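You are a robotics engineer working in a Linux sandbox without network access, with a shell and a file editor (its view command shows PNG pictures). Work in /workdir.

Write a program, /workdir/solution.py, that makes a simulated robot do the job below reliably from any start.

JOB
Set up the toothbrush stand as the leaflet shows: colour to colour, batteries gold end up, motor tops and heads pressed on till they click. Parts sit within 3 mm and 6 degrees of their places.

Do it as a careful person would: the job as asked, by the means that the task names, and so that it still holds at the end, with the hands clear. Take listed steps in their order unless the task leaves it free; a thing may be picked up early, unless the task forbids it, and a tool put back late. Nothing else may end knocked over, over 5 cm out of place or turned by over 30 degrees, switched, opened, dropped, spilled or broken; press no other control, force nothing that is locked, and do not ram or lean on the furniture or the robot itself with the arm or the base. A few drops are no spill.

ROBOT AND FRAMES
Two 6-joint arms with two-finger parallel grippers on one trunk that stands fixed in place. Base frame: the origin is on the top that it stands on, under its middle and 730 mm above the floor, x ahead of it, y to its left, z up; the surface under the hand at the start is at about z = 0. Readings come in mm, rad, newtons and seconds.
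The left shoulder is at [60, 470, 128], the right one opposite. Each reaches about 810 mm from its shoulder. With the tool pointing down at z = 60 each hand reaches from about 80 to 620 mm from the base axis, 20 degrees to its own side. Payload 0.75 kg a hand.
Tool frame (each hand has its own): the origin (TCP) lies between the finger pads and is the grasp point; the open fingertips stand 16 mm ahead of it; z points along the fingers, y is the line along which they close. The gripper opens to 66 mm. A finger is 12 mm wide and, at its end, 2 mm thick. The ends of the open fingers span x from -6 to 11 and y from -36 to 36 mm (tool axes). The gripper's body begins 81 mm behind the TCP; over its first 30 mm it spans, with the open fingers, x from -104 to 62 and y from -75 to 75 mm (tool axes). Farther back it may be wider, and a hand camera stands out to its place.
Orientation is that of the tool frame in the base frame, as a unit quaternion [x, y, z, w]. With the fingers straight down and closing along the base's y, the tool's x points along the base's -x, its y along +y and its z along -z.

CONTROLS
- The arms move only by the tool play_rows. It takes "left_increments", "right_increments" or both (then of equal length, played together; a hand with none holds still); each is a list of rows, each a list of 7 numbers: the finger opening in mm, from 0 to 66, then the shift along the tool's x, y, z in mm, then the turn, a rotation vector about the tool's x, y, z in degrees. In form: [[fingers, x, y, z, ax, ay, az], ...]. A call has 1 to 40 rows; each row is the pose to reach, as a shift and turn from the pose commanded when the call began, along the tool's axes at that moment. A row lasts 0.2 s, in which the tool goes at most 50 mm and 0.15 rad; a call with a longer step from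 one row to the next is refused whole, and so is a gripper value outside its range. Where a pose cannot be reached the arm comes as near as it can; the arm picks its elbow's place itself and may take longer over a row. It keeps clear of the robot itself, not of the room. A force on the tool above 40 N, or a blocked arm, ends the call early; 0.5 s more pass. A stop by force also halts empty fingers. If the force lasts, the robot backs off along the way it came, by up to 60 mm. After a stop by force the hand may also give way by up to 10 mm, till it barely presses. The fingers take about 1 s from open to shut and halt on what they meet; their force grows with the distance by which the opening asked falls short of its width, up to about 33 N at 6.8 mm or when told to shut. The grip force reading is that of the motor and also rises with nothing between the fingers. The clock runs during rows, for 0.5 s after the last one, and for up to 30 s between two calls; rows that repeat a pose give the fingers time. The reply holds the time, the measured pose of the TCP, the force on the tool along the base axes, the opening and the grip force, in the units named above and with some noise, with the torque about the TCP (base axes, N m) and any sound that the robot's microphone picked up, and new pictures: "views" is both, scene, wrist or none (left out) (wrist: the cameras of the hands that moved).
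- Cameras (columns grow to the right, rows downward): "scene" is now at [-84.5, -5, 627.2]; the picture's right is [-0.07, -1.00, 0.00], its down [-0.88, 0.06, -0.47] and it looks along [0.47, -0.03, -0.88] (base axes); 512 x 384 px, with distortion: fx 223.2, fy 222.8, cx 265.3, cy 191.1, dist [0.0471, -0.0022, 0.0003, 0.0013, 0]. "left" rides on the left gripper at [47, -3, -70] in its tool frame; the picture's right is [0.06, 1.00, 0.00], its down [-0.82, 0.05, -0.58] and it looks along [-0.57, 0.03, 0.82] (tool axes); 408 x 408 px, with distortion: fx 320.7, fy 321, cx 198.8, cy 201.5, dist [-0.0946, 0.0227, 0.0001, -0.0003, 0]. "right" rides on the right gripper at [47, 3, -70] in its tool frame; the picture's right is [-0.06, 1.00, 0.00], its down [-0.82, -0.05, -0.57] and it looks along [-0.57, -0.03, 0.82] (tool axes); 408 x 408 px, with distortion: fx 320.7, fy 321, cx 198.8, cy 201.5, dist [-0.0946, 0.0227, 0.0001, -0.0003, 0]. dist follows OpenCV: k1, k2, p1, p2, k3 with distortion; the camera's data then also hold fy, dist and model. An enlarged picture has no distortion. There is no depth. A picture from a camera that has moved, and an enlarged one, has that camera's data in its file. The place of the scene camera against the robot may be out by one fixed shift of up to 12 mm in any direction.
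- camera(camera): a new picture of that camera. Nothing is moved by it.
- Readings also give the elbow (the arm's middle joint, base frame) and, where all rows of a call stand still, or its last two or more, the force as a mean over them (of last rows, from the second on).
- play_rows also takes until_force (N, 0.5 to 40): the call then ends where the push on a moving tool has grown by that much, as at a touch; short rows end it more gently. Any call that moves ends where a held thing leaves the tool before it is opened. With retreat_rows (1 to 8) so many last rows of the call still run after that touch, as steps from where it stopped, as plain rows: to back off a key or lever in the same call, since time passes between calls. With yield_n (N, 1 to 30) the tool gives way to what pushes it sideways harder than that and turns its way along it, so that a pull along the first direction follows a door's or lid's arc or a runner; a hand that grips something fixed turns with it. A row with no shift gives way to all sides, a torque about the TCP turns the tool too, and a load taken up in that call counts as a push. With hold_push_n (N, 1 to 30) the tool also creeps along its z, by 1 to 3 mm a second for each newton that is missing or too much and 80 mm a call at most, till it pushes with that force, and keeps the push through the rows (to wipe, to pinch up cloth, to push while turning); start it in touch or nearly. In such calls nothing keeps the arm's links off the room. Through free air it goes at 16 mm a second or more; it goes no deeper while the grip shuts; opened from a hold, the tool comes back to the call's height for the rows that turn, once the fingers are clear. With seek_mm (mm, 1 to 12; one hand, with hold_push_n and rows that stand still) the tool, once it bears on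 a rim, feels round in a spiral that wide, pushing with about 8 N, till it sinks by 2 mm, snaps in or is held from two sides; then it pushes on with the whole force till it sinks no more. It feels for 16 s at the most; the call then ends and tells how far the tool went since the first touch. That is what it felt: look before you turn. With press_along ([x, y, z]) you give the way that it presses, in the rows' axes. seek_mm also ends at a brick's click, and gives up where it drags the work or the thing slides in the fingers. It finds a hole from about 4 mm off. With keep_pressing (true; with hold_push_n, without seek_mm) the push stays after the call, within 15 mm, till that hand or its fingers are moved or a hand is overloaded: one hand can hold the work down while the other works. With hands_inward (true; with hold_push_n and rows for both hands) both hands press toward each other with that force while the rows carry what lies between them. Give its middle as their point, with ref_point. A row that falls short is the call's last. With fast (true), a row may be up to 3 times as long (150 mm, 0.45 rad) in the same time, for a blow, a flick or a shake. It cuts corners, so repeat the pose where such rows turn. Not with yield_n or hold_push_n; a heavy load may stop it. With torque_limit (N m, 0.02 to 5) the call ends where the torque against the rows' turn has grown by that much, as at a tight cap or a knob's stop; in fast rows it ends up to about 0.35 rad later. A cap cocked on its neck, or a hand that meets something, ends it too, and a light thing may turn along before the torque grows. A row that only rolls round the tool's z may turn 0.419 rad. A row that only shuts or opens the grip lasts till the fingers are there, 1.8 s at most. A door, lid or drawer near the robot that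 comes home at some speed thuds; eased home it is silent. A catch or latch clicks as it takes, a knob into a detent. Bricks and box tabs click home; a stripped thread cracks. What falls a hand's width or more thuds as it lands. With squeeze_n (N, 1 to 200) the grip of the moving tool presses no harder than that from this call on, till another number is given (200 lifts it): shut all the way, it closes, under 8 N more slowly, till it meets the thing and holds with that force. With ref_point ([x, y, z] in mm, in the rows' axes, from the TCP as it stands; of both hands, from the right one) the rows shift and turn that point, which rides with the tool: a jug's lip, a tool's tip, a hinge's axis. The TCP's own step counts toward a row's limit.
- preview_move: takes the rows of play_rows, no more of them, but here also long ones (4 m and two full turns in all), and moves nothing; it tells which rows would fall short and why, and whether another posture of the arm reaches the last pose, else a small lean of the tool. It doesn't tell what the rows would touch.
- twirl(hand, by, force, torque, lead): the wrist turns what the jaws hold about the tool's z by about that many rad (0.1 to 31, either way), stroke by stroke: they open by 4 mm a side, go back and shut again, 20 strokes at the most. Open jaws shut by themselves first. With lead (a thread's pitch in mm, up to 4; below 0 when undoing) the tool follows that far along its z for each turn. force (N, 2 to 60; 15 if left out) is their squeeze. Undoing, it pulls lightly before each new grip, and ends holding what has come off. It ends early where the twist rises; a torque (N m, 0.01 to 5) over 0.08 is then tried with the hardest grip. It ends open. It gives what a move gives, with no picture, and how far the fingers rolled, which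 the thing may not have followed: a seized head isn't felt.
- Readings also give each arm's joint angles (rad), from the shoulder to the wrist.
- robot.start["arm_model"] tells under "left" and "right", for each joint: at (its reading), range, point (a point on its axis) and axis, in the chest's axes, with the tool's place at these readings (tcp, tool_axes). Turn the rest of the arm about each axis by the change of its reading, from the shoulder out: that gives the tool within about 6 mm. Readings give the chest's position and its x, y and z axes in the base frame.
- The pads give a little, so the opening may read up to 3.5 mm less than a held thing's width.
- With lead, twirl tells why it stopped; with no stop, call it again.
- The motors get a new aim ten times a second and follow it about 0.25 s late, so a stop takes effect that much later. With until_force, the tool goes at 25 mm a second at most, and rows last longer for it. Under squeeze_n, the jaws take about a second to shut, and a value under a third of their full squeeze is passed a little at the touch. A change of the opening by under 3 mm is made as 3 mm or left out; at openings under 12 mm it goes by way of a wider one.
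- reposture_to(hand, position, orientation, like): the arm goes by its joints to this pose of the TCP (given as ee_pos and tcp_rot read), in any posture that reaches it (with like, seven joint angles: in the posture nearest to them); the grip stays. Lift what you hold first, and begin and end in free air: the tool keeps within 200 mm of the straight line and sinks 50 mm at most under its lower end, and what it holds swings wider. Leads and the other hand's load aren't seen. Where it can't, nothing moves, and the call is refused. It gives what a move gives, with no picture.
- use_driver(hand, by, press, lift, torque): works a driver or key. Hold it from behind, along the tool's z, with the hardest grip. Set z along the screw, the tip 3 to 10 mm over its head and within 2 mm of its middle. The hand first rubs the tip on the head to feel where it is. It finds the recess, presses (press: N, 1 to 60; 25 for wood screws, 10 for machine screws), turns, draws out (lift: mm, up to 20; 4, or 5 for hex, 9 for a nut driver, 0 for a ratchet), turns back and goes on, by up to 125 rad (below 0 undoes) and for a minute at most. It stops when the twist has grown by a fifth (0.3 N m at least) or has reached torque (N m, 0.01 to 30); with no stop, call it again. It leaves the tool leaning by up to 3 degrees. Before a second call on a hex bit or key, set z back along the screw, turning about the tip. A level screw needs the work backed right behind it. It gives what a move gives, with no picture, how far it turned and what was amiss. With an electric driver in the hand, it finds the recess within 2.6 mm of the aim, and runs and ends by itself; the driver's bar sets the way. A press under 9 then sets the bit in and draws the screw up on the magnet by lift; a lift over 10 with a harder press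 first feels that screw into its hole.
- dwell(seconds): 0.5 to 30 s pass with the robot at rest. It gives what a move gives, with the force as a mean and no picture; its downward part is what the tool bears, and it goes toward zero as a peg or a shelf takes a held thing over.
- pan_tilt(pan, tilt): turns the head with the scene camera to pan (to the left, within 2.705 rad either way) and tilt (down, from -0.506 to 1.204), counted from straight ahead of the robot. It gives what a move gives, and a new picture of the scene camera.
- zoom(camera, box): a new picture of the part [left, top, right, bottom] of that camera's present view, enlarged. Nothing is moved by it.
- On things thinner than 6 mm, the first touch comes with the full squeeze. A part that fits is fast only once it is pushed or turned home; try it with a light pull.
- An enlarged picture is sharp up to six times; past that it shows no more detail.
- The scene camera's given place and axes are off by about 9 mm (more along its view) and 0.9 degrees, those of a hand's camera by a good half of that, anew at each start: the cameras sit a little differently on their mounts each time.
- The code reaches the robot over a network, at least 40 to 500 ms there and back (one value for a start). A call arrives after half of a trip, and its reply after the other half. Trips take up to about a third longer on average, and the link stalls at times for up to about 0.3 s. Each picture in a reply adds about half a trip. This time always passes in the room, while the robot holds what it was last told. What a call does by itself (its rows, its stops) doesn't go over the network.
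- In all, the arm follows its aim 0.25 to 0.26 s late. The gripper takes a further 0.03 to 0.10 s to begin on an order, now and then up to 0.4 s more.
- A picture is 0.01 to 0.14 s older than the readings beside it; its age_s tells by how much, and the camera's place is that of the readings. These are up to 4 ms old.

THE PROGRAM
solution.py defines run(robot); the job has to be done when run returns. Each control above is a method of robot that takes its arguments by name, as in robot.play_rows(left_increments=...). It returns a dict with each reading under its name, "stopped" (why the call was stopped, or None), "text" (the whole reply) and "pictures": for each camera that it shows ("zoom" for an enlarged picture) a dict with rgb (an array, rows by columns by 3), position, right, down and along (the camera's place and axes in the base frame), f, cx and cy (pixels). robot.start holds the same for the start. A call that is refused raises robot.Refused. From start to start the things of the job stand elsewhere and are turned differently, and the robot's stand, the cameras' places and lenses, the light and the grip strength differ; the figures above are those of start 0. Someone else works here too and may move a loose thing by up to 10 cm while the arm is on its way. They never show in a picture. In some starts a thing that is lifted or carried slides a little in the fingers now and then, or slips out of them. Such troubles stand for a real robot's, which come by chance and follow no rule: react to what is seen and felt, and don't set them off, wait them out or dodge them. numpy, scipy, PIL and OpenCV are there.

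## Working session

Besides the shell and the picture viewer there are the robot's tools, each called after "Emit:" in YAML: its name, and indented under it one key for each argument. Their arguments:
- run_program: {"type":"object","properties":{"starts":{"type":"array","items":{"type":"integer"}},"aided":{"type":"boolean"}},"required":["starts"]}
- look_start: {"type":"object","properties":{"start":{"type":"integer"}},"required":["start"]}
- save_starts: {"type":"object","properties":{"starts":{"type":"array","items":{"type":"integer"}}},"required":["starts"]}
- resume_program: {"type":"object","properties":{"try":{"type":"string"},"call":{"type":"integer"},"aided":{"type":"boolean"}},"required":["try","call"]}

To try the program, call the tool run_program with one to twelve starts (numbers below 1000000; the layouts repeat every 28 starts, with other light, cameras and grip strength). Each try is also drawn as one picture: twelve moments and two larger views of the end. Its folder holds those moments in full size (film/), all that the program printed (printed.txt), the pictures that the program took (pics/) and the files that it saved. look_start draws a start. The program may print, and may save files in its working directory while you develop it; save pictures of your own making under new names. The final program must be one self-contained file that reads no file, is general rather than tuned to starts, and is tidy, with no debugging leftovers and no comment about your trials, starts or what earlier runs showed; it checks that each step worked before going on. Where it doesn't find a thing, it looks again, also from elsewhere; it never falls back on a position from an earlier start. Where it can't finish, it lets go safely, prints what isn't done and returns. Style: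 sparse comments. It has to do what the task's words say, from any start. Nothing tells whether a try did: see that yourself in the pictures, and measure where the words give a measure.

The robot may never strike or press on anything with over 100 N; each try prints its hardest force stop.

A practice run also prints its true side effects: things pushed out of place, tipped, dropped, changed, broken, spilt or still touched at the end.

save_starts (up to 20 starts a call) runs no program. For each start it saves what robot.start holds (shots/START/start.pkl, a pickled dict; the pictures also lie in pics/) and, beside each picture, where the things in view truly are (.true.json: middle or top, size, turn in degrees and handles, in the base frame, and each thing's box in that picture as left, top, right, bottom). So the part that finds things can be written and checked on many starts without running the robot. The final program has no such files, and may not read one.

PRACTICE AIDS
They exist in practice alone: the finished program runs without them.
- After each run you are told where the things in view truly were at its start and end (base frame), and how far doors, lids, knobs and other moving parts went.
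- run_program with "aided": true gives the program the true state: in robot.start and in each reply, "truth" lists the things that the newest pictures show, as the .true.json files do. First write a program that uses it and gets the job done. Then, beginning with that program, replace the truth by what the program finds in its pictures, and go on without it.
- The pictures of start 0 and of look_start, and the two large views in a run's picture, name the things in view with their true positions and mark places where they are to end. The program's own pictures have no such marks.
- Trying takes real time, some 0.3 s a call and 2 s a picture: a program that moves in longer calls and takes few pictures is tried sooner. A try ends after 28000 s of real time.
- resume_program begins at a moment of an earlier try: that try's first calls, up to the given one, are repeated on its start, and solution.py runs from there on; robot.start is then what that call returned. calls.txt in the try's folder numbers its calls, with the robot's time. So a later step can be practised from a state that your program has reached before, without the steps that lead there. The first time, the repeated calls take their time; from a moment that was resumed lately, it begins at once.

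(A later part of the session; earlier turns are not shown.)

```bash
cd /workdir; cat src/06_scene.py
```

```text
# The things on the table: finding them in a picture and following them.

CIRCLE = about(EZ, np.arange(360) * DEG)[..., 0]


def block_distance(block, points):
    kind, middle, size = block
    x, y, z = np.moveaxis(points - middle, -1, 0)
    if kind == "post":
        r0, r1, height = size
        gaps = [np.hypot(x, y) - r0 - (r1 - r0) * np.clip(z / height + 0.5, 0, 1),
                np.abs(z) - height / 2]
    elif kind == "box":
        gaps = [np.abs(x) - size[0], np.abs(y) - size[1], np.abs(z) - size[2]]
    else:
        run, half, height = size
        gaps = [((np.abs(x) - run) * height + z * run) / np.hypot(height, run), np.abs(y) - half,
                z - height]
    gaps = np.array(gaps)
    return np.sqrt((np.maximum(gaps, 0) ** 2).sum(0)) + np.minimum(gaps.max(0), 0)


class Thing(Frame):
    """`key` is the colour by which it is sought, `spot` a place on it with that colour.

    The state is "lost", "loose", "held" or "set"; `girth` rows are (z, radius) along its axis.
    """

    def __init__(self, belief, kind, shape, key, spot, girth=(), colour=None):
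        super().__init__(belief)
        self.kind, self.shape, self.key, self.spot = kind, shape, key, np.array(spot, float)
        self.girth = np.array(girth, float).reshape(-1, 2)
        self.colour = colour
        self.name = f"{colour} {kind}" if colour else kind
        self.state = "lost"
        self.unseen = np.ones(360, bool)
        self.failures, self.shunned = 0, []

    @property
    def faced(self):
        """Whether its front is known; a handle has a round model until its button was seen."""
        return self.kind != "handle" or not self.shape.is_round

    def distance(self, points):
        local = apply(inverse(self.pose()), points)
        return np.min([block_distance(block, local) for block in self.shape.blocks], 0)

    def beads(self):
        """Spheres along the axis that fill the thing: middles and radii."""
        z, radius = self.girth.T
        at = np.linspace(z[0] + radius[0], z[-1] - radius[-1], 8)
        return at[:, None] * EZ, np.interp(at, z, radius)

    def rests(self, rng, count, upright):
        """Random rotations in which it may rest."""
        if not len(self.girth):
            return about(EZ, rng.uniform(-18, 18, count) * DEG)
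        lean = rng.choice([90.0, 55.0, 180.0], count, p=[0.5, 0.43, 0.07]) * (not upright)
        lean[lean == 55] = rng.uniform(15, 120, (lean == 55).sum())
        heading, roll = rng.uniform(0, 2 * np.pi, (2, count))
        return about(EZ, heading) @ about(EY, lean * DEG) @ about(EZ, roll)


class Scene:
    def __init__(self, belief, head, arms):
        self.belief, self.head, self.arms = belief, head, arms
        self.top = None
        self.stand = Thing(belief, "stand", stand_shape(), YELLOW, (SOCKET_X, ROW["yellow"], 36))
        self.boards = [Thing(belief, "board", board_shape(*size), BOARD, (0, 0, BOARD_Z))
                       for size in ((13, 20), (2.5, 22))]
        self.leaflet = Thing(belief, "leaflet", leaflet_shape(), WHITE, (12, 0, 36))
        self.fixtures = [self.stand, self.leaflet] + self.boards
        self.parts = [
            Thing(belief, "beaker", beaker_shape(), ORANGE, EZ * 40, [(0, 24), (75, 28)]),
            Thing(belief, "tube", tube_shape(), TEAL, EZ * 60, [(0, 14), (45, 13), (110, 2)])]
        for kind, shape, z, girth in (("handle", handle_shape, 51, [(0, 13), (78, 13)]),
                                      ("top", top_shape, 15, [(0, 13), (33, 13), (47, 5), (59, 2)]),
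                                      ("head", head_shape, 8, [(0, 6.5), (45, 4), (66, 6.5)])):
            self.parts += [Thing(belief, kind, shape(colour), colour, EZ * z, girth, name)
                           for name, colour in COLOURS.items()]
        cell = battery_shape()
        self.parts += [Thing(belief, "battery", cell, GOLD, EZ * 42, [(0, 7), (50, 7)])
                       for _ in COLOURS]

    def known(self, but=()):
        return [t for t in self.fixtures + self.parts if t.state != "lost" and t not in but]

    def find_table(self, view):
        """The outline of the table top, as far as the view shows it."""
        wood = AGREEMENT[:, [WOOD, BOARD]].max(1)[view.cell[::4, ::4]] > 0.2
        wood = cv2.morphologyEx(np.uint8(wood), cv2.MORPH_OPEN, np.ones((7, 7), np.uint8))
        _, blob, boxes, _ = cv2.connectedComponentsWithStats(wood)
        large = boxes[:, 4] > 0.1 * wood.sum()
        camera = view.camera.pose()
        rays = view.rays(np.argwhere(large[blob] & (blob > 0))[::7, ::-1] * 4) @ camera[:3, :3].T
        rays = rays[rays[:, 2] < -0.2]
        self.top = ConvexHull((camera[:3, 3] - rays * camera[2, 3] / rays[:, 2:])[:, :2]).equations

    def on_table(self, points, margin=0):
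        return (points[..., :2] @ self.top[:, :2].T + self.top[:, 2]).max(-1) < -margin

    def ground(self, points, margin=0, slope=1e9):
        """The height of the flat top under each point."""
        z = np.zeros(points.shape[:-1])
        for thing in self.boards + [self.stand]:
            if thing.state != "lost":
                _, _, size = thing.shape.blocks[0]
                local = apply(inverse(thing.pose()), points)
                inside = (size[:2] + margin - np.abs(local[..., :2])).min(-1)
                z = np.maximum(z, np.minimum(inside * slope, 2 * size[2]))
        return z

    def solids(self, view, but):
        """All else that may stand in the view, with its pose in the camera."""
        to_camera = inverse(view.camera.pose())
        solids = [(t.shape, to_camera @ t.pose()) for t in self.known([but])]
        return solids + [solid for arm in self.arms for solid in arm.solids(view.camera)]

    def take_in(self, view, thing, fit, others):
        shape, (T, (H, y), _) = thing.shape, fit
        far = np.linalg.norm(point(T, shape.middle))
        ray = pose(frame(inverse(T)[:3, 3] - shape.middle, EX), shape.middle)
        slack = adjoint(ray) * spread(0.1 + far * np.array([4e-4, 4e-4, 0.2 / shape.radius]),
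                                      0.1 + 10 / shape.radius)
        self.belief.fuse(view.camera, thing, T, H, y, np.eye(len(y)) + H @ slack @ slack.T @ H.T)
        if thing.kind == "handle":
            self.read_button(view, thing, others)

    def see_fingers(self, view, arm):
        """Fits the empty fingers, which tells how the camera sits on the hand. True if seen."""
        T, shape = inverse(arm.camera.local), fingers_shape(round(arm.opening, 1))
        prior = self.belief.doubt(arm.camera, arm)
        start, _ = align(view, shape, T, prior)
        fit = fit_edges(view, shape, T, prior, start, [], 8)
        if not fit or fit[2] < 0.75:
            return False
        H, y = fit[1]
        slack = H * spread([0.3, 0.1, 0.3], 0.2)
        self.belief.fuse(arm.camera, arm, fit[0], H, y, np.eye(6) + slack @ slack.T)
        return True

    def measure(self, view, thing, T, prior, others):
        """A fit of the thing near T that the picture bears out, or None."""
        shape, start = thing.shape, T
        mask, _ = visible_skin(view, shape, T, others)
        J = view.slopes(T, shape.skin[0][mask][::10]).reshape(-1, 6)
        blur = np.sqrt(2 * np.mean((J @ prior * J).sum(1))) if len(J) else 0
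        if blur > 3:
            start, _ = align(view, shape, T, prior, mask)
        fit = fit_edges(view, shape, T, prior, start, others, int(np.clip(2 * blur, 3, 6)))
        if fit and fit[2] > 0.5 and \
                skin_agreement(view, shape, fit[0], others)[0] > min(0.1, 1.4 - 2 * fit[2]):
            return fit
        return None

    def track(self, view, thing):
        """True if seen, False if it should be seen and is not there, None if the view can't tell."""
        T = inverse(view.camera.pose()) @ thing.pose()
        shape, others = thing.shape, self.solids(view, thing)
        mask, area = visible_skin(view, shape, T, others)
        share = area[mask].sum() / max(area[area > 0].sum(), 1)
        if area[mask].sum() < 150 or share < 0.15:
            return None
        prior = self.belief.doubt(view.camera, thing)
        fit = self.measure(view, thing, T, prior, others)
        if thing in self.parts and (fit is None or surprise(fit, T, prior) > 25):
            slip, about_middle = spread(4, 6), pose(p=shape.middle)
            slip[5] *= not shape.is_round
            A = adjoint(about_middle) * slip
            fit = self.measure(view, thing, T, prior + A @ A.T, others) if share > 0.35 else None
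            if fit and fit[2] < 0.65:
                fit = None
            if fit and surprise(fit, T, prior) > 15:
                thing.loosen(slip * max(1, np.sqrt(surprise(fit, T, prior + A @ A.T))), about_middle)
        if fit:
            self.take_in(view, thing, fit, others)
            return True
        mask &= (shape.skin[2] == (BLACK if thing.key == GOLD else thing.key)) & not_glancing(shape, T)
        agree = AGREEMENT[view.cells_at(view.project(apply(T, shape.skin[0][mask])))]
        bare = agree[:, [WOOD, BOARD] + [WHITE] * (thing.key != GOLD)].max(1) > 0.3
        return False if share > 0.4 and mask.sum() > 10 and bare.mean() > 0.6 else None

    def observe(self, view, things=None):
        """Follows the things in the view, the surest first. Returns the outcome for each."""
        eye = view.camera.pose()[:3, 3]

        def rank(thing):
            far = np.linalg.norm(point(thing.pose(), thing.shape.middle) - eye)
            return thing is not self.stand, thing.kind == "battery", far / thing.shape.radius

        things = [t for t in self.known([self.leaflet] + self.boards) if things is None or t in things]
        return {thing: self.track(view, thing) for thing in sorted(things, key=rank)}

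    def read_button(self, view, handle, others):
        """Measures where round a handle its white button is, or notes where it is not."""
        T = inverse(view.camera.pose()) @ handle.pose()
        rows = np.array([-3, -1.5, 0, 1.5, 3, -13])
        seen = apply(T, CIRCLE * 13.5 + EZ * (BUTTON_Z + rows[:, None, None]))
        pixels, eye = view.project(seen), inverse(T)[:3, 3] - EZ * BUTTON_Z
        facing = unit(eye - CIRCLE * 13.5)
        clear = view.shows(pixels) & ((facing * CIRCLE).sum(1) > 0.1) \
            & ((unit(facing * [1, 1, 0]) * CIRCLE).sum(1) > 0.3)
        clear[clear] = first_hits(unit(seen[clear]), others)[1] > np.linalg.norm(seen[clear], axis=1)
        clear &= first_hits(unit(seen[2]), [(handle.shape, T)])[2] != WHITE
        agree = AGREEMENT[view.cells_at(pixels)]
        white = (agree[..., WHITE] - agree[..., handle.key]) / 2
        white = (white[:-1] - (white[-1] * clear[-1] + 0.5).clip(0)) * clear[:-1]
        apart = np.abs(wrap(np.arange(360)[:, None] - np.arange(360), 360))
        inside = apart < 20 * np.sqrt(1 - (rows[:-1, None, None] / 6) ** 2)
        score = np.einsum("rab,rb->a", inside, white) / inside[:, 0].sum()
        best = score.argmax()
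        size = view.f / np.linalg.norm(eye) * np.hypot(*unit(eye)[:2])
        if size < 0.5:
            return
        handle.unseen &= score > -0.3
        if score[best] < 0.3 or handle.faced and apart[180, best] > 25:
            return
        top = score > 0.85 * score[best]
        angle = best + np.average(wrap(np.arange(360) - best, 360)[top], weights=score[top] - 0.85 * score[best])
        sigma = (2.7 + 0.7 / size - 2 * unit(eye[:2]) @ CIRCLE[best, :2]) / score[best] * DEG
        measured = T @ flat(0, 0, angle * DEG - np.pi)
        if not handle.faced:
            handle.local = handle.local @ inverse(T) @ measured
            handle.loosen(spread(0, [0, 0, 20]))
            handle.shape = handle_shape(handle.key, True)
        elif abs(angle - 180) * DEG > 3 * np.sqrt(sigma ** 2 + self.belief.doubt(view.camera, handle)[5, 5]):
            handle.loosen(spread(0, [0, 0, 10]))
        if DEBUG: print('button', handle.name, 'yaw %.1f sigma %.1f score %.2f off %d' % (yaw_of(view.camera.pose() @ measured) / DEG - 90, sigma / DEG, score[best], wrap(best - np.arctan2(eye[1], eye[0]) / DEG, 360)))  #D
        self.belief.fuse(view.camera, handle, measured, np.eye(6)[5:] / sigma, np.zeros(1), np.eye(1))

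    def unexplained(self, view):
        """The view's cells, changed so that what known things account for counts for no other."""
        camera, (width, height) = view.camera.pose(), view.size
        rays = view.rays(np.mgrid[:width:4, :height:4].T + 1.5) @ camera[:3, :3].T
        top = self.on_table(camera[:3, 3] - rays * camera[2, 3] / np.minimum(rays[..., 2:], -0.01), 8)
        cell = np.where(top.repeat(4, 0).repeat(4, 1)[:height, :width], view.cell, BLANK)
        fixed = [thing.shape for thing in self.fixtures]
        for shape, T in self.solids(view, None):
            for low, high, colours in zip(shape.low, shape.high, shape.colour):
                seen = apply(T, np.vstack([low, high]))
                if seen[:, 2].min() < 10 or shape in fixed[2:]:
                    continue
                hull = cv2.convexHull(np.int32(view.project(seen).clip(-9999, 9999).round()))
                corner, end = (v[0].clip(0, view.size) for v in (hull.min(0), hull.max(0)))
                if (end <= corner).any():
                    continue
                mask = np.zeros((end - corner)[::-1], np.uint8)
                cv2.fillConvexPoly(mask, hull - np.int32(corner), 1)
                at = tuple((np.argwhere(mask) + corner[::-1]).T)
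                own = view.cell[at]
                hidden = (AGREEMENT[own, colours[0]] > -0.5) & (cell[at] != BLANK)
                if shape not in fixed or colours[0] not in (WHITE, OTHER):
                    cell[at] = np.where(hidden, BLANK, cell[at])
                else:
                    cell[at] = np.where(hidden, own + BLANK + 1, cell[at])
        return cell

    def guesses(self, view, thing, cell, upright):
        """Likely poses in the base frame, bred from pixels of the thing's key colour."""
        rng, camera = np.random.default_rng(0), view.camera.pose()
        eye, is_part = camera[:3, 3], thing in self.parts
        step = max(2, int(view.f / max(eye[2] * 1.2, 60) * (0.4 * thing.girth[0, 1] if is_part else 12)))
        keyed = cv2.blur(AGREEMENT[:, thing.key][cell], (step, step))[::step, ::step]
        rays = view.rays(np.argwhere(keyed > 0.25)[:, ::-1] * step) @ camera[:3, :3].T
        rays = rays[rays[:, 2] < -0.15]

        def settle(rays, R):
            height = -(R[:, 2] @ (thing.shape.corners[::4] - thing.spot).T).min(1)
            z = height
            for _ in range(1 + is_part):
                poses = pose(R, eye + rays * ((z - eye[2]) / rays[:, 2])[:, None] - R @ thing.spot)
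                z = height + self.ground(point(poses, thing.shape.middle))
            return poses

        if self.leaflet.state != "lost":
            rays = rays[self.leaflet.distance(eye + rays * (thing.spot[2] + 15 - eye[2]) / rays[:, 2:]) > 0]
        if not len(rays):
            return []
        few = is_part and upright
        count = int(np.clip(50 * len(rays), 2000, 12000)) // (1 + 2 * few)
        rays, R = rays[rng.integers(len(rays), size=count)], thing.rests(rng, count, upright)
        for width in (0.6, 0.35, 0.2, 0):
            poses = settle(rays, R)
            scores = skin_scores(view, thing.shape, inverse(camera) @ poses, slice(None, None, 6), cell)
            scores[~self.is_possible(thing, poses, 8)] = -np.inf
            order, families, places = np.argsort(-scores), [], []
            while len(order) and len(families) < (9 if width else 6) - 3 * few and scores[order[0]] > 0:
                apart = np.linalg.norm(point(poses[order] - poses[order[0]], thing.spot), axis=1)
                alike = (apart < thing.shape.radius * 0.6) & (R[order, :, 2] @ R[order[0], :, 2] > 0.93)
                families.append(np.resize(order[alike][:3], 120))
                places.append(point(poses[order[0]], thing.spot))
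                crowded = (np.linalg.norm(places - places[-1], axis=1) < thing.shape.radius).sum() > 3
                order = order[~(alike | crowded & (apart < thing.shape.radius))]
            if not families or not width:
                return [poses[family[0]] for family in families]
            parents = np.concatenate(families)
            noise = rng.normal(size=(len(parents), 6)) * width
            noise[np.arange(len(parents)) % 120 < 3] = 0
            rays = unit(rays[parents] + noise[:, :3] * 2 * step / view.f)
            R = about(EZ, noise[:, 3] * (0.3 if is_part else 0.1)) @ R[parents] \
                @ about(EZ, noise[:, 4] * is_part)

    def is_possible(self, thing, poses, slack):
        """Whether the poses are on the table and keep out of the other things."""
        spots = point(poses, thing.spot)
        possible = self.on_table(spots, 0 if thing in self.parts else 60)
        if thing in self.boards and self.stand.state != "lost":
            side = 1 if thing is self.boards[0] else -1
            possible &= (spots[:, 1] - self.stand.pose()[1, 3]) * side > BOARD_HALF
        if len(thing.girth):
            beads, radii = thing.beads()
            beads, radii = apply(poses, beads[::3]), radii[::3]
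            for other in self.fixtures[:2] if len(poses) > 1 else self.known([thing] + self.boards):
                if other.state != "lost":
                    possible &= (other.distance(beads) > radii - slack).all(1)
        return possible

    def gap_below(self, thing, T):
        """How far the thing floats over all that could bear it; below 0, how far it is sunk."""
        points = apply(T, np.vstack([thing.shape.corners[::4], thing.shape.skin[0][::6]]))
        floats = min([(points[:, 2] - self.ground(points, 2)).min()]
                     + [other.distance(points).min() + 3 for other in self.known([thing] + self.boards)])
        return max(floats, 0) + min((points[:, 2] - self.ground(points, -3, 1)).min(), 0)

    def rest_at(self, thing, T, free):
        """Starts the thing afresh, resting about at T; `free` widens what the table leaves open."""
        middle, upright = point(T, thing.shape.middle), tilt_of(T) < 0.1
        roll, span = 0 if thing.shape.is_round else 20, 20 if upright else thing.shape.radius
        at_edge = self.ground(middle[None], span)[0] != self.ground(middle[None], -span)[0]
        if thing is self.leaflet:
            sigma = spread([15, 15, 2], [0.5, 1.5, 6])
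        elif thing in self.fixtures:
            sigma = spread([15, 15, 0.3], [0.1, 0.1, 6])
        elif upright:
            sigma = spread([7, 7, 0.5 + 4 * at_edge], [0.7, 0.7, roll])
        else:
            level = abs(T[2, 2]) < 0.03 and not at_edge
            sigma = spread([7, 7, 2 if level else 5], [1 + roll, 5 if level else 12, 12])
        thing.put(None, T)
        thing.loosen(sigma * [free, free, 1, 1, 1, np.sqrt(free)],
                     inverse(T) @ pose(frame(EZ, EX if upright else T[:3, 2]), middle))

    def search(self, view, thing):
        """Looks for a lost thing in the view. True if found."""
        if thing.kind == "handle":
            thing.shape, thing.unseen = handle_shape(thing.key), np.ones(360, bool)
        cell, others = self.unexplained(view), self.solids(view, thing)
        camera, shape = view.camera.pose(), thing.shape

        def judge(guess, again=True):
            self.rest_at(thing, guess, 1)
            prior, T = self.belief.doubt(view.camera, thing), inverse(camera) @ guess
            start, _ = align(view, shape, T, prior, slice(None, None, 2), cell, 100)
            fit = fit_edges(view, shape, T, prior, start, others, 5 if thing in self.parts else 16)
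            if fit is None:
                return 0, guess, fit
            fitted = camera @ fit[0]
            gap = self.gap_below(thing, fitted) if thing in self.parts else 0
            if again and abs(gap) > 2.5 and fit[2] > 0.5:
                ray = point(fitted, shape.middle) - camera[:3, 3]
                return judge(moved(fitted, ray * gap / max(-ray[2], 1)), False)
            agreement, area = skin_agreement(view, shape, fit[0], others)
            score = skin_scores(view, shape, fit[0][None], cell=cell)[0]
            if DEBUG: print('   ',thing.name,point(camera@fit[0],shape.middle).round(),'tilt %d/%d found %.2f agree %.2f score %d area %d gap %.1f'%(tilt_of(guess)/DEG,tilt_of(camera@fit[0])/DEG,fit[2],agreement,score,area,gap),again)  #D
            good = fit[2] > 0.5 and agreement > 0.9 - fit[2] and abs(gap) < 5 + camera[2, 3] / 50 \
                and score > max(100, area * (0.12 if thing in self.boards else 0.3)) \
                and self.is_possible(thing, fitted[None], 7)[0]
            return good * score * fit[2] ** 2 * (1.2 if tilt_of(guess) < 0.1 else 1), guess, fit

        def best_of(guesses):
            return max(map(judge, guesses), key=lambda verdict: verdict[0], default=(0, None, None))

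        guesses = self.guesses(view, thing, cell, True)
        if thing in self.parts:
            guesses += self.guesses(view, thing, cell, False)
        merit, guess, fit = best_of(guesses)
        if merit and thing.kind == "head":
            merit, guess, fit = best_of(guess @ flat(0, 0, AROUND[::4, None]))
        if merit:
            self.rest_at(thing, guess, 20)
            thing.state = "loose"
            self.take_in(view, thing, fit, others)
        return merit > 0

    def search_again(self, view, thing):
        """Looks for the thing anywhere in the view; if it is not found, all stays as it was."""
        before = dict(vars(thing)), self.belief.P.copy()
        thing.state = "lost"
        if self.search(view, thing):
            return True
        vars(thing).update(before[0])
        self.belief.P = before[1]
        return False


def surprise(fit, expected, prior):
    """The squared distance of a fit from the expected pose, in standard deviations."""
    T, (H, y), _ = fit
    miss = y - H @ difference(T, expected)
    return miss @ np.linalg.solve(H @ (prior + np.diag(spread(0.3, 0.5) ** 2)) @ H.T + np.eye(6), miss)
```

```bash
cd /workdir; cat src/07_hand.py src/08_plan.py
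```

```text
# Moving a hand and taking pictures.

FULL_OPENING = 66.0


class Stopped(Trouble):
    """The robot ended a move early."""


def weight_levers(q):
    """The torque of the arm's own weight on each joint, in units of about 1 N m."""
    frames = links(q)
    elbow, wrist, tool = frames[2][:3, 3], frames[3][:3, 3], frames[6][:3, 3]
    masses = [(1, 0.8, elbow / 2), (3, 0.9, (elbow + wrist) / 2), (6, 1.0, 0.6 * wrist + 0.4 * tool)]
    motion = twists(q)
    return sum(-0.00981 * mass * (motion[2] + np.cross(motion[3:].T, at)[:, 2]) * (np.arange(6) < n + 1)
               for n, mass, at in masses)


class Lag:
    """Learns how far each joint rests from its command: sag, a bias and a band of friction."""

    def __init__(self):
        self.terms = np.array([[0, 0, 0.2], [0.12, 0, 0.55], [0.14, 0, 0.45],
                               [0.5, 0, 0.15], [0.3, 0, 0.15], [0, 0, 0.3]]) * DEG
        self.P = np.array([np.diag(np.array([sag, 0.2, 0.12]) * DEG) ** 2
                           for sag in (0, 0.04, 0.04, 0.3, 0.3, 0)])

    @staticmethod
    def features(q, way):
        return np.c_[weight_levers(q), np.ones(6), -way]

    def at(self, q, way):
        return (self.terms * self.features(q, way)).sum(1)

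    def learn(self, q, way, lag):
        self.P[:, 1, 1] += (0.04 * DEG) ** 2
        x = self.features(q, way)
        Px = (self.P @ x[..., None])[..., 0]
        gain = Px / ((Px * x).sum(1) + (0.1 * DEG) ** 2)[:, None] * (np.abs(way) > 0.9)[:, None]
        self.terms += gain * np.clip(lag - self.at(q, way), -0.6 * DEG, 0.6 * DEG)[:, None]
        self.P -= gain[:, :, None] * Px[:, None]


class Hand(Arm):
    def __init__(self, belief, robot, side):
        super().__init__(belief, robot.start, side)
        self.robot, self.pair = robot, [self]
        self.lag = Lag()
        self.aim = None
        self.grip = self.width = FULL_OPENING
        self.park = pose(DOWN, (250, self.sign * 470, 270))

    def call(self, name, **arguments):
        reply = getattr(self.robot, name)(**arguments)
        for hand in self.pair:
            hand.read(reply)
        return reply

    def resync(self):
        """Makes the commanded pose known by commanding the present one outright."""
        aim = self.mount @ links(self.q - self.lag.at(self.q, np.zeros(6)))[-1]
        self.call("reposture_to", hand=self.side, position=aim[:3, 3].tolist(),
                  orientation=Rotation.from_matrix(aim[:3, :3]).as_quat().tolist())
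        self.aim = aim

    def play(self, aims, grips, **options):
        """Plays poses for the motors, each with an opening."""
        for first in range(0, len(aims), 40):
            steps = inverse(self.aim) @ aims[first:first + 40]
            rows = np.c_[np.clip(grips[first:first + 40], 0, FULL_OPENING), steps[:, :3, 3],
                         turn_of(steps[:, :3, :3]) / DEG]
            reply = self.call("play_rows", **{self.side + "_increments": rows.tolist()}, **options)
            self.aim, self.grip = aims[first:first + 40][-1], rows[-1, 0]
            if reply["stopped"]:
                self.aim = None
                raise Stopped(reply["stopped"])
        return reply

    def drive(self, path, speed=1.0, grip=None, push=np.zeros(6), free=True):
        """Goes through joint readings, with the commands set off by the expected lag."""
        if self.aim is None:
            self.resync()
        path = np.vstack([self.q, path])
        steps = (lambda T: inverse(T[:-1]) @ T[1:])(links(path)[-1])
        lengths = np.max([np.linalg.norm(steps[:, :3, 3], axis=1) / 36,
                          np.linalg.norm(turn_of(steps[:, :3, :3]), axis=1) / 0.11,
                          np.abs(np.diff(path, axis=0)).max(1) / 0.16], 0) / speed + 1e-6
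        total = lengths.sum()
        pace = np.ones(int(total + 1 + 1.4 * (total > 1)))
        pace[[0, -1]] = 0.3
        way, aims, before = np.zeros(6), [], self.q
        for k, s in enumerate(np.cumsum(pace) / pace.sum() * total):
            q = np.array([np.interp(s, np.r_[0, np.cumsum(lengths)], column) for column in path.T])
            way = np.clip(way + (q - before) / (0.04 * DEG), -1, 1)
            aims.append(q - self.lag.at(q, way) + push * (k + 1) / len(pace))
            before = q
        grip = self.grip if grip is None else grip
        aims.append(aims[-1])
        reply = self.play(self.mount @ links(np.array(aims))[-1], np.full(len(aims), grip))
        if free:
            self.lag.learn(self.q, way, wrap(self.q - aims[-1]))
        return reply

    def line(self, T, start=None):
        """Joint readings along the straight way to a true pose."""
        start = self.pose() if start is None else start
        step = difference(start, T)
        count = 1 + int(max(np.linalg.norm(step[:3]) / 12, np.linalg.norm(step[3:]) / 0.08))
        return self.solve(nudged(start, np.linspace(0, 1, count + 1)[1:, None] * step))

    def error(self, T, at=np.zeros(3)):
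        """How far the tool's point `at` and its axes are from where T would have them."""
        return (np.linalg.norm(point(T, at) - point(self.pose(), at)),
                np.linalg.norm(difference(self.pose(), T)[3:]))

    def settle(self, T, within=0.7, at=np.zeros(3), speed=0.5):
        for _ in range(6):
            far, turned = self.error(T, at)
            if far < within and turned < within * DEG:
                return True
            self.drive(self.line(T), speed)
        return self.error(T, at)[0] < 2 * within

    def set_grip(self, opening, **options):
        if self.aim is None:
            self.resync()
        aim = self.mount @ links(self.q - self.lag.at(self.q, np.zeros(6)))[-1]
        return self.play(np.array([aim] * 4), [self.grip] + [opening] * 3, **options)

    def view(self, at=None, zoom=1.0):
        """A picture from the hand's camera, enlarged about a point of the base frame."""
        f, centre = self.lens
        size = np.array(self.robot.start["pictures"][self.side]["rgb"].shape[1::-1])
        half = size / zoom / 2
        if at is not None:
            seen = point(inverse(self.camera.pose()), at)
            centre = centre + f * seen[:2] / max(seen[2], 1)
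        centre = np.clip(centre, half, size - half)
        box_ = np.r_[centre - half, centre + half].tolist()
        picture = self.robot.zoom(camera=self.side, box=box_)["pictures"]["zoom"]
        self.set_reading(seen_from(picture) @ inverse(self.eye))
        return View(self.camera, picture["rgb"], picture["f"], (picture["cx"], picture["cy"]))


class Head(Frame):
    """The scene camera, turned once to where it has the whole table in view."""

    def __init__(self, belief, robot):
        self.robot = robot
        self.wide = robot.pan_tilt(pan=0.15, tilt=1.0)["pictures"]["scene"]
        super().__init__(belief, None, seen_from(self.wide), spread(8, 0.8))

    def view(self, points, f=1100):
        """An enlarged view that takes in the points, stitched from as many pictures as needed."""
        seen = apply(inverse(self.pose()), points)
        seen = (seen[:, :2] / seen[:, 2:]).clip([-1, -0.55], [1, 0.55]) * f
        wide = self.wide
        tile = np.array(wide["rgb"].shape[1::-1])
        count = np.ceil(np.ptp(seen, axis=0) / (tile - 24)).astype(int).clip(1)
        size = count * (tile - 24)
        centre = size / 2 - (seen.min(0) + seen.max(0)) / 2
        whole = np.zeros((size[1], size[0], 3), np.float32)
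        for place in itertools.product(*map(range, count)):
            ray = ((np.array(place) + 0.5) * (tile - 24) - centre) / f
            k1, k2 = wide["dist"][:2]
            at = wide["f"] * ray * (1 + k1 * (ray @ ray) + k2 * (ray @ ray) ** 2) + (wide["cx"], wide["cy"])
            half = tile * wide["f"] / f / 2
            at = np.clip(at, half, tile - half)
            picture = self.robot.zoom(camera="scene", box=np.r_[at - half, at + half].tolist())["pictures"]["zoom"]
            scale = f / picture["f"]
            to_whole = np.c_[np.eye(2) * scale, centre - scale * np.array([picture["cx"], picture["cy"]])]
            layer = cv2.warpAffine(np.float32(picture["rgb"]) + 1, to_whole, tuple(size),
                                   flags=cv2.INTER_LINEAR, borderValue=(np.nan,) * 3)
            new = ~np.isnan(layer[..., 0])
            shared = new & (whole[..., 0] > 0)
            gain = whole[shared].mean(0) / layer[shared].mean(0) if shared.sum() > 200 else 1
            whole[new] = layer[new] * gain
        return View(self, np.uint8(whole.clip(0, 255)), f, centre)
# Planning: grasps, places to set a part down on the way, and routes that keep clear.

TURNS = flat(0, 0, np.arange(24)[:, None] * 15 * DEG)
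BODY = np.array(  # spheres (x, y, z, radius) round the rail, the cameras and the wrist
    [(x, y, -90, 17) for x in (-20, -2, 16) for y in range(-60, 61, 20)]
    + [(51, y, -83, 17) for y in (-6, 6)] + [(34, 0, -92, 14)]
    + [(x, y, z, 20) for x, z in ((-88, -108), (-88, -122), (-64, -112), (-40, -110)) for y in (-9, 9)]
    + [(0, 0, z, 42) for z in (-125, -160, -200)], float)
GRASPS = {  # heights on the axis with their costs, bites (how far the fingers pass the axis), squeeze
    "beaker": ({62: 0, 48: 0.2, 30: 1}, (9, 6), 18),
    "tube": ({88: 0, 65: 0.2, 40: 0.5}, (8, 5.5), 20),
    "handle": ({70: 0, 58: 0.2, 42: 0.4, 15: 1}, (9, 6), 30),
    "battery": ({45: 0, 36: 1, 22: 1}, (6.5, 4.6), 25),
    "top": ({21: 0, 14: 0.2}, (9, 6), 33),
    "head": ({13: 0, 9: 0.5}, (6.5, 4.6), 33)}
TILTS = np.array([0] + [s * a for a in (15, 30, 40, 50, 60, 75, 90, 115, 135) for s in (-1, 1)]) * DEG
EYE, SIGHT = np.array([47.0, 0, -70]), unit(np.array([-0.33, 0, 0.94]))
GAP = 5.0
RELAY_COST = 5.0


@functools.lru_cache(64)
def hand_spheres(opening):
    """Points on the fingers and spheres round the rest of the hand, in the tool frame."""
    z = np.array([16, 11, 5, -2, -10, -18, -27, -36, -46, -58, -70])
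    x0, x1, inner, outer = (np.interp(-z, [-16, 36, 50, 75], column) for column in
                            ([-1.4, -20.2, -26, -26], [8.5, 23, 30, 32], [0, 5.1, 6.3, 6.3], [1.8, 23.3, 29, 32]))
    finger = [np.c_[x0 + (x1 - x0) * a, side * (opening / 2 + y), z, 0 * z]
              for a in (0, 0.5, 1) for y in (inner, outer) for side in (1, -1)]
    return np.vstack(finger + [BODY])


def grasp_width(part, grasps):
    """How wide the part is between the fingers, for tool poses in its frame."""
    height = point(grasps, (3.5, 0, 12))[..., 2]
    if part.kind != "tube":
        return 2 * np.interp(height, *part.girth.T)
    thin, wide = (np.interp(height, TUBE[:, 0], TUBE[:, k]) for k in (1, 2))
    return 2 * np.hypot(thin * grasps[..., 0, 1], (wide + 1.5) * grasps[..., 1, 1])


def grasp_table(part):
    """Tool poses in the part's frame, by variant and azimuth, with their costs."""
    heights, bites, _ = GRASPS[part.kind]
    tools, costs = [], []
    for (height, cost), tilt, bite in itertools.product(heights.items(), TILTS, bites):
        depth = min((bite - 5 * abs(np.cos(tilt))) / max(abs(np.sin(tilt)), 0.01), bites[0])
        if bite == bites[0] or abs(tilt) > 35 * DEG:
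            R = turn(EY * tilt) @ DOWN
            tools.append(pose(R, EZ * height - R @ [3.5, 0, 16 - max(depth, 0)]))
            costs.append(cost + 0.7 * (bite != bites[0]))
    up = part.pose()[2, :3]
    level = np.arctan2(up[1], up[0]) if part.kind != "tube" and abs(up[2]) < 0.9 else 0
    tools = TURNS @ flat(0, 0, level) @ np.array(tools)[:, None]
    costs = np.array(costs)[:, None] + np.zeros(len(TURNS))
    across = np.abs(tools[..., 0, 1])
    tips = point(tools, (3.5, 0, 12))[..., 2]
    if part.kind == "handle" and part.faced:
        costs[(across > 0.7) & (np.abs(tips - 54) < 11)] = np.inf
    if part.kind == "tube":
        costs += 2.5 * across * (tips > 45)
        costs[np.minimum(across, np.abs(tools[..., 1, 1])) > 0.1 + 0.3 * (tips < 45)] = np.inf
    for width in np.unique(grasp_width(part, tools).round()):
        at = grasp_width(part, tools).round() == width
        spheres = hand_spheres(width)
        spheres = spheres[spheres[:, 2] < -5]
        points = apply(tools[at], spheres[:, :3])
        room = np.min([block_distance(block, points) for block in part.shape.blocks], 0) - spheres[:, 3]
        costs[at] += np.where(room.min(1) < -0.5, np.inf, 0)
    return tools, costs


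def opening_for(width):
    return np.minimum(np.ceil((width + 2 * GAP) / 2) * 2, FULL_OPENING)


class Planner:
    def __init__(self, scene):
        self.scene = scene
        self.own = [post(0, z, r, at=arm.mount[:2, 3]) for arm in scene.arms
                    for z, r in ((30, 108), (190, 80))] + [post(0, 700, 45, at=(-20, 0))]

    def room(self, points, radii, but=(), most=20.0):
        """The least distance of each row of spheres from the table and all that stands on it."""
        radii = np.broadcast_to(radii, points.shape[:-1])
        room = np.minimum(points[..., 2] - radii + 1.5, most)
        near = points[..., 2] - radii < 220 + most
        for thing in self.scene.known(but):
            corners = apply(thing.pose(), thing.shape.corners[::4])
            low, high = corners.min(0) - most - 5, corners.max(0) + most + 5
            at = near.copy() if thing is not self.scene.leaflet else np.ones_like(near)
            for k in range(3):
                at &= (points[..., k] + radii > low[k]) & (points[..., k] - radii < high[k])
            if at.any():
                gap = thing.distance(points[at]) - radii[at] + 1.5 * (thing in self.scene.boards)
                room[at] = np.minimum(room[at], gap - 4 * (thing is self.scene.leaflet))
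        at = points[..., 0] - radii < 170 + most
        for block in self.own:
            room[at] = np.minimum(room[at], block_distance(block, points[at]) - radii[at])
        return room.min(-1)

    def hand_room(self, tools, opening, but=()):
        spheres = hand_spheres(opening)
        return self.room(apply(tools, spheres[:, :3]), spheres[:, 3], but)

    @staticmethod
    def posture_cost(hand, tools, lift=45):
        cost = 0
        for T in (tools, moved(tools, EZ * lift)):
            q = hand.solve(T)
            far = np.linalg.norm(point(T, -EZ * HAND) - hand.mount[:3, 3], axis=-1)
            margin = np.minimum(q - LOW, HIGH - q).min(-1)
            bad = (far > 592) | (margin < 8 * DEG) | (q[..., 4] < 20 * DEG) | (np.abs(q[..., 0]) > 2.0)
            cost = cost + np.where(bad, np.inf, np.maximum(far - 550, 0) / 50
                                   + np.maximum(25 * DEG - margin, 0) * 2 + 0.15 * q[..., 3] ** 2
                                   + 0.02 * q[..., 5] ** 2 + np.maximum(0.7 - q[..., 4], 0) * 2)
        return cost

    def tool_costs(self, tools, openings, but, base=0):
        """For each hand, the cost of having the tool at these poses."""
        costs = np.full((2,) + tools.shape[:-2], np.inf)
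        at = np.isfinite(base + np.zeros(tools.shape[:-2])) & (tools[..., 2, 2] < 0.05)
        at &= point(tools, (-30, 0, -95))[..., 2] > 40
        costs[:, at] = [self.posture_cost(hand, tools[at]) for hand in self.scene.arms]
        openings = np.broadcast_to(openings, at.shape)
        for opening in np.unique(openings[at]):
            at = np.isfinite(costs).any(0) & (openings == opening)
            if at.any():
                room = self.hand_room(tools[at], opening, but)
                costs[:, at] += np.where(room > 1.5, 12 / np.maximum(room, 1) ** 1.5, np.inf)
        return costs

    def spots(self, part, goal):
        """Free places on flat ground: near the part, near its goal and between the arms."""
        scene = self.scene
        grid = np.mgrid[130:471:15, -440:561:15, :1].reshape(3, -1).T.astype(float)
        grid = grid[scene.on_table(grid, 60)]
        span = part.girth[:, 1].max() + 12
        grid[:, 2] = scene.ground(grid)
        grid = grid[(scene.ground(grid, span) == scene.ground(grid, -span)) & (grid[:, 2] < PLATE_Z)]
        over = grid[:, None] + EZ * [[14], [60]]
        room = np.min([t.distance(over[:, 0] + EZ * 0).clip(0, 120) if t not in scene.boards else
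                       np.min([block_distance(b, apply(inverse(t.pose()), over[:, 0]))
                               for b in t.shape.blocks[1:]], 0) + 25
                       for t in scene.known([part])] + [block_distance(b, over[:, 1]) for b in self.own], 0)
        here, there = part.pose()[:3, 3], goal[:3, 3]
        spots = []
        for anchor in (here, (here + there) / 2, there, (200, 0, 0), (220, 120, 0), (220, -120, 0)):
            merit = np.where(room > span + 12, room.clip(0, 90), -np.inf) \
                - 0.25 * np.linalg.norm(grid - anchor, axis=1)
            if np.isfinite(merit.max()):
                spots.append(grid[merit.argmax()])
                room[np.linalg.norm(grid - spots[-1], axis=1) < 50] = 0
        return spots

    def plan(self, part, goal, aside=False, ignore=()):
        """The cheapest way to bring the part to the goal; with `aside`, via some free place.

        Returns the cost, the hand, the grasp, and the poses to go on to, each with the cost
        that is left from there. The first of these poses are the goal's TURNS.
        """
        but = [part, *ignore]
        grasps, base = grasp_table(part)
        openings = opening_for(grasp_width(part, grasps))
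        tilt = np.arctan2(grasps[:, 0, 2, 0], -grasps[:, 0, 2, 2])[:, None]
        take = self.tool_costs(part.pose() @ grasps, openings, but, base) + base
        for k, hand in enumerate(self.scene.arms):
            tools = part.pose() @ grasps
            take[k] += 0.05 * np.linalg.norm(tools[..., :3, :3] - hand.pose()[:3, :3], axis=(2, 3))
            for failed in part.shunned:
                take[k] += 3 * (np.linalg.norm(tools[..., :3, :3] - failed[:3, :3], axis=(2, 3)) < 0.5)
        if not np.isfinite(take).any():
            return np.inf, None, None, None
        rolled = (np.arange(24)[:, None] + np.arange(24)) % 24
        poses, tables, left = [], [], []

        def add(T, extra, cost_left):
            costs = self.tool_costs(T @ grasps, openings, but, np.where(np.isfinite(base).any(1), 0, np.inf)[:, None])
            poses.append(T @ TURNS)
            tables.append(np.moveaxis((costs + extra)[..., rolled], 2, 0))
            left.append(np.full(24, float(cost_left)))

        def best():
            for _ in range(3):
                held = np.array([(t + v[:, None, None, None]).min(0) for t, v in zip(tables, left)])
                for t, v in list(zip(tables, left))[1:]:
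                    np.minimum(v, (t + base + held.min(0)).min((1, 2, 3)) + RELAY_COST, out=v)
            total = take + held[int(aside):].min(0, initial=np.inf)
            k, v, a = np.unravel_index(total.argmin(), take.shape)
            rest = np.concatenate([left[0] + (np.inf if aside else 0)] + left[1:])
            return total.min(), self.scene.arms[k], grasps[v, a], (np.vstack(poses), rest)

        add(goal, insertion_cost(part, grasps), 0)
        step = 12 if part.kind == "tube" else 1 if part.kind in ("beaker", "battery", "top") else 24
        left[0][np.arange(24) % step > 0] = np.inf
        if best()[0] < RELAY_COST + 1.5:
            return best()
        spots, unknown = self.spots(part, goal), 4 * RELAY_COST if aside else np.inf
        for spot in spots:
            add(pose(p=spot), 0.3 * tilt ** 2, unknown)
        if best()[0] > 3 * RELAY_COST + aside * RELAY_COST:
            for spot, heading in itertools.product(spots[:3], TURNS[::3]):
                add(lying(part, heading, spot), 1.0, unknown + RELAY_COST)
        return best()

    def way_out(self, T, opening, but=()):
        """The direction in which the open hand comes free best: back along the fingers, or up."""
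        ways = unit(np.array([-T[:3, 2], EZ - T[:3, 2], EZ]))
        tools = moved(T, ways[:, None] * np.arange(8, 50, 8)[:, None])
        room = self.hand_room(tools, opening, but).min(1).clip(None, 6) - [0, 0.5, 1]
        room -= 20 * np.isinf([self.posture_cost(hand, tools[:, -1], 0) for hand in self.scene.arms]).all(0)
        return ways[room.argmax()]

    def carried(self, hand, opening):
        """The spheres of the hand and of what it holds."""
        spheres = hand_spheres(round(opening))
        if hand.held:
            beads, radii = hand.held.beads()
            spheres = np.vstack([spheres, np.c_[apply(hand.held.local, beads), radii * 1.2 + 1]])
        return spheres

    def route(self, hand, T, opening):
        """Joint readings for a way to the tool pose T that keeps clear of everything."""
        spheres, start = self.carried(hand, opening), hand.pose()

        def raised(T, lift):
            T = moved(T, EZ * lift)
            x, y, z = point(T, -EZ * HAND) - hand.mount[:3, 3]
            excess = np.hypot(x, y) - np.sqrt(max(594 ** 2 - z * z, 1))
            return moved(T, -unit(np.array([x, y, 0])) * max(excess, 0)) if lift else T

        def between(a, b):
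            return np.linspace(a, b, 2 + int(np.abs(b - a).max() / 0.03))[1:]

        ways = []
        for lifts in sorted(itertools.product((0, 30, 70, 120, 180), repeat=2), key=sum):
            a, b = raised(start, lifts[0]), raised(T, lifts[1])
            path = np.vstack([hand.line(a), between(hand.solve(a), hand.solve(b)), hand.line(T, b)])
            if (path < LOW + 2 * DEG).any() or (path > HIGH - 2 * DEG).any() \
                    or np.abs(np.diff(path, axis=0)).max() > 0.5:
                continue
            frames = [hand.parent.pose() @ F for F in links(path + hand.offset())]
            points = apply(frames[-1], spheres[:, :3])
            room = self.room(points, spheres[:, 3], [hand.held])
            room = np.minimum(room, self.room(apply(frames[2], EX * [[150], [200], [250]]), 38, [hand.held]))
            gone = np.r_[0, np.cumsum(np.linalg.norm(np.diff(points, axis=0), axis=2).max(1))]
            need = np.minimum(room[0] + 0.15 * (gone - 30).clip(0), room[-1] + 0.15 * (gone[-1] - gone - 30).clip(0))
            ways.append(((room - need.clip(None, 16)).min(), room.min(), path))
            if ways[-1][0] > -1:
                return path
        _, least, path = max(ways, key=lambda way: way[0], default=(0, -1, None))
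        if least < 1:
            raise Trouble("no free way for the " + hand.side + " hand")
        return path

    def viewpoint(self, at, side=None, busy=None, shunned=()):
        """A hand and a tool pose from which its camera sees a point, if given from that side."""
        best = np.inf, None, None
        around, tilt, far = (v.ravel() for v in np.meshgrid(
            np.arange(24) * 15 * DEG, np.array([10, -5, -20]) * DEG, [165, 210]))
        R = about(EZ, around) @ about(EY, tilt) @ DOWN
        sight = R @ SIGHT
        tools = pose(R, at - sight * far[:, None] - R @ EYE)
        room = self.hand_room(tools, FULL_OPENING)
        cost = np.where(room > 15, far / 200, np.inf)
        steps = at - sight[:, None] * np.arange(35, 140, 8)[:, None]
        cost += 3 * (self.room(steps, 0, self.scene.boards) < 8)
        if side is not None:
            cost += 6 * (1 + unit(sight * [1, 1, 0]) @ side) + 3 * (1 + sight @ side)
        for T in shunned:
            cost += 5 * np.maximum(unit(sight * [1, 1, 0]) @ unit(T[:3, :3] @ SIGHT * [1, 1, 0]) - 0.5, 0)
        for hand in self.scene.arms:
            costs = cost + self.posture_cost(hand, tools, 0) + 0.2 * (hand is not busy)
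            if costs.min() < best[0]:
                best = costs.min(), hand, tools[costs.argmin()]
        return best[1:]


def lying(part, heading, spot):
    """The pose of a part that lies on its side at a spot."""
    T = heading @ pose(turn(EY * (np.pi / 2 - 0.053 * (part.kind == "beaker"))))
    return moved(T, spot + EZ * np.interp(part.shape.middle[2], *part.girth.T)
                 - T[:3, :3] @ part.shape.middle)


def insertion_cost(part, grasps):
    """A tool that is near the part's axis pushes straight, and its camera sees the seat."""
    tilt = np.arctan2(grasps[..., 2, 0], -grasps[..., 2, 2])
    cost = (tilt / (30 * DEG)) ** 2 * (2.5 if part.kind in ("top", "head") else 0.8)
    if part.kind == "handle":
        cost += 0.6 * (1 + unit(point(grasps, EYE)[..., :2])[..., 0])
    return cost + 3 * np.maximum(tilt, 0)
```

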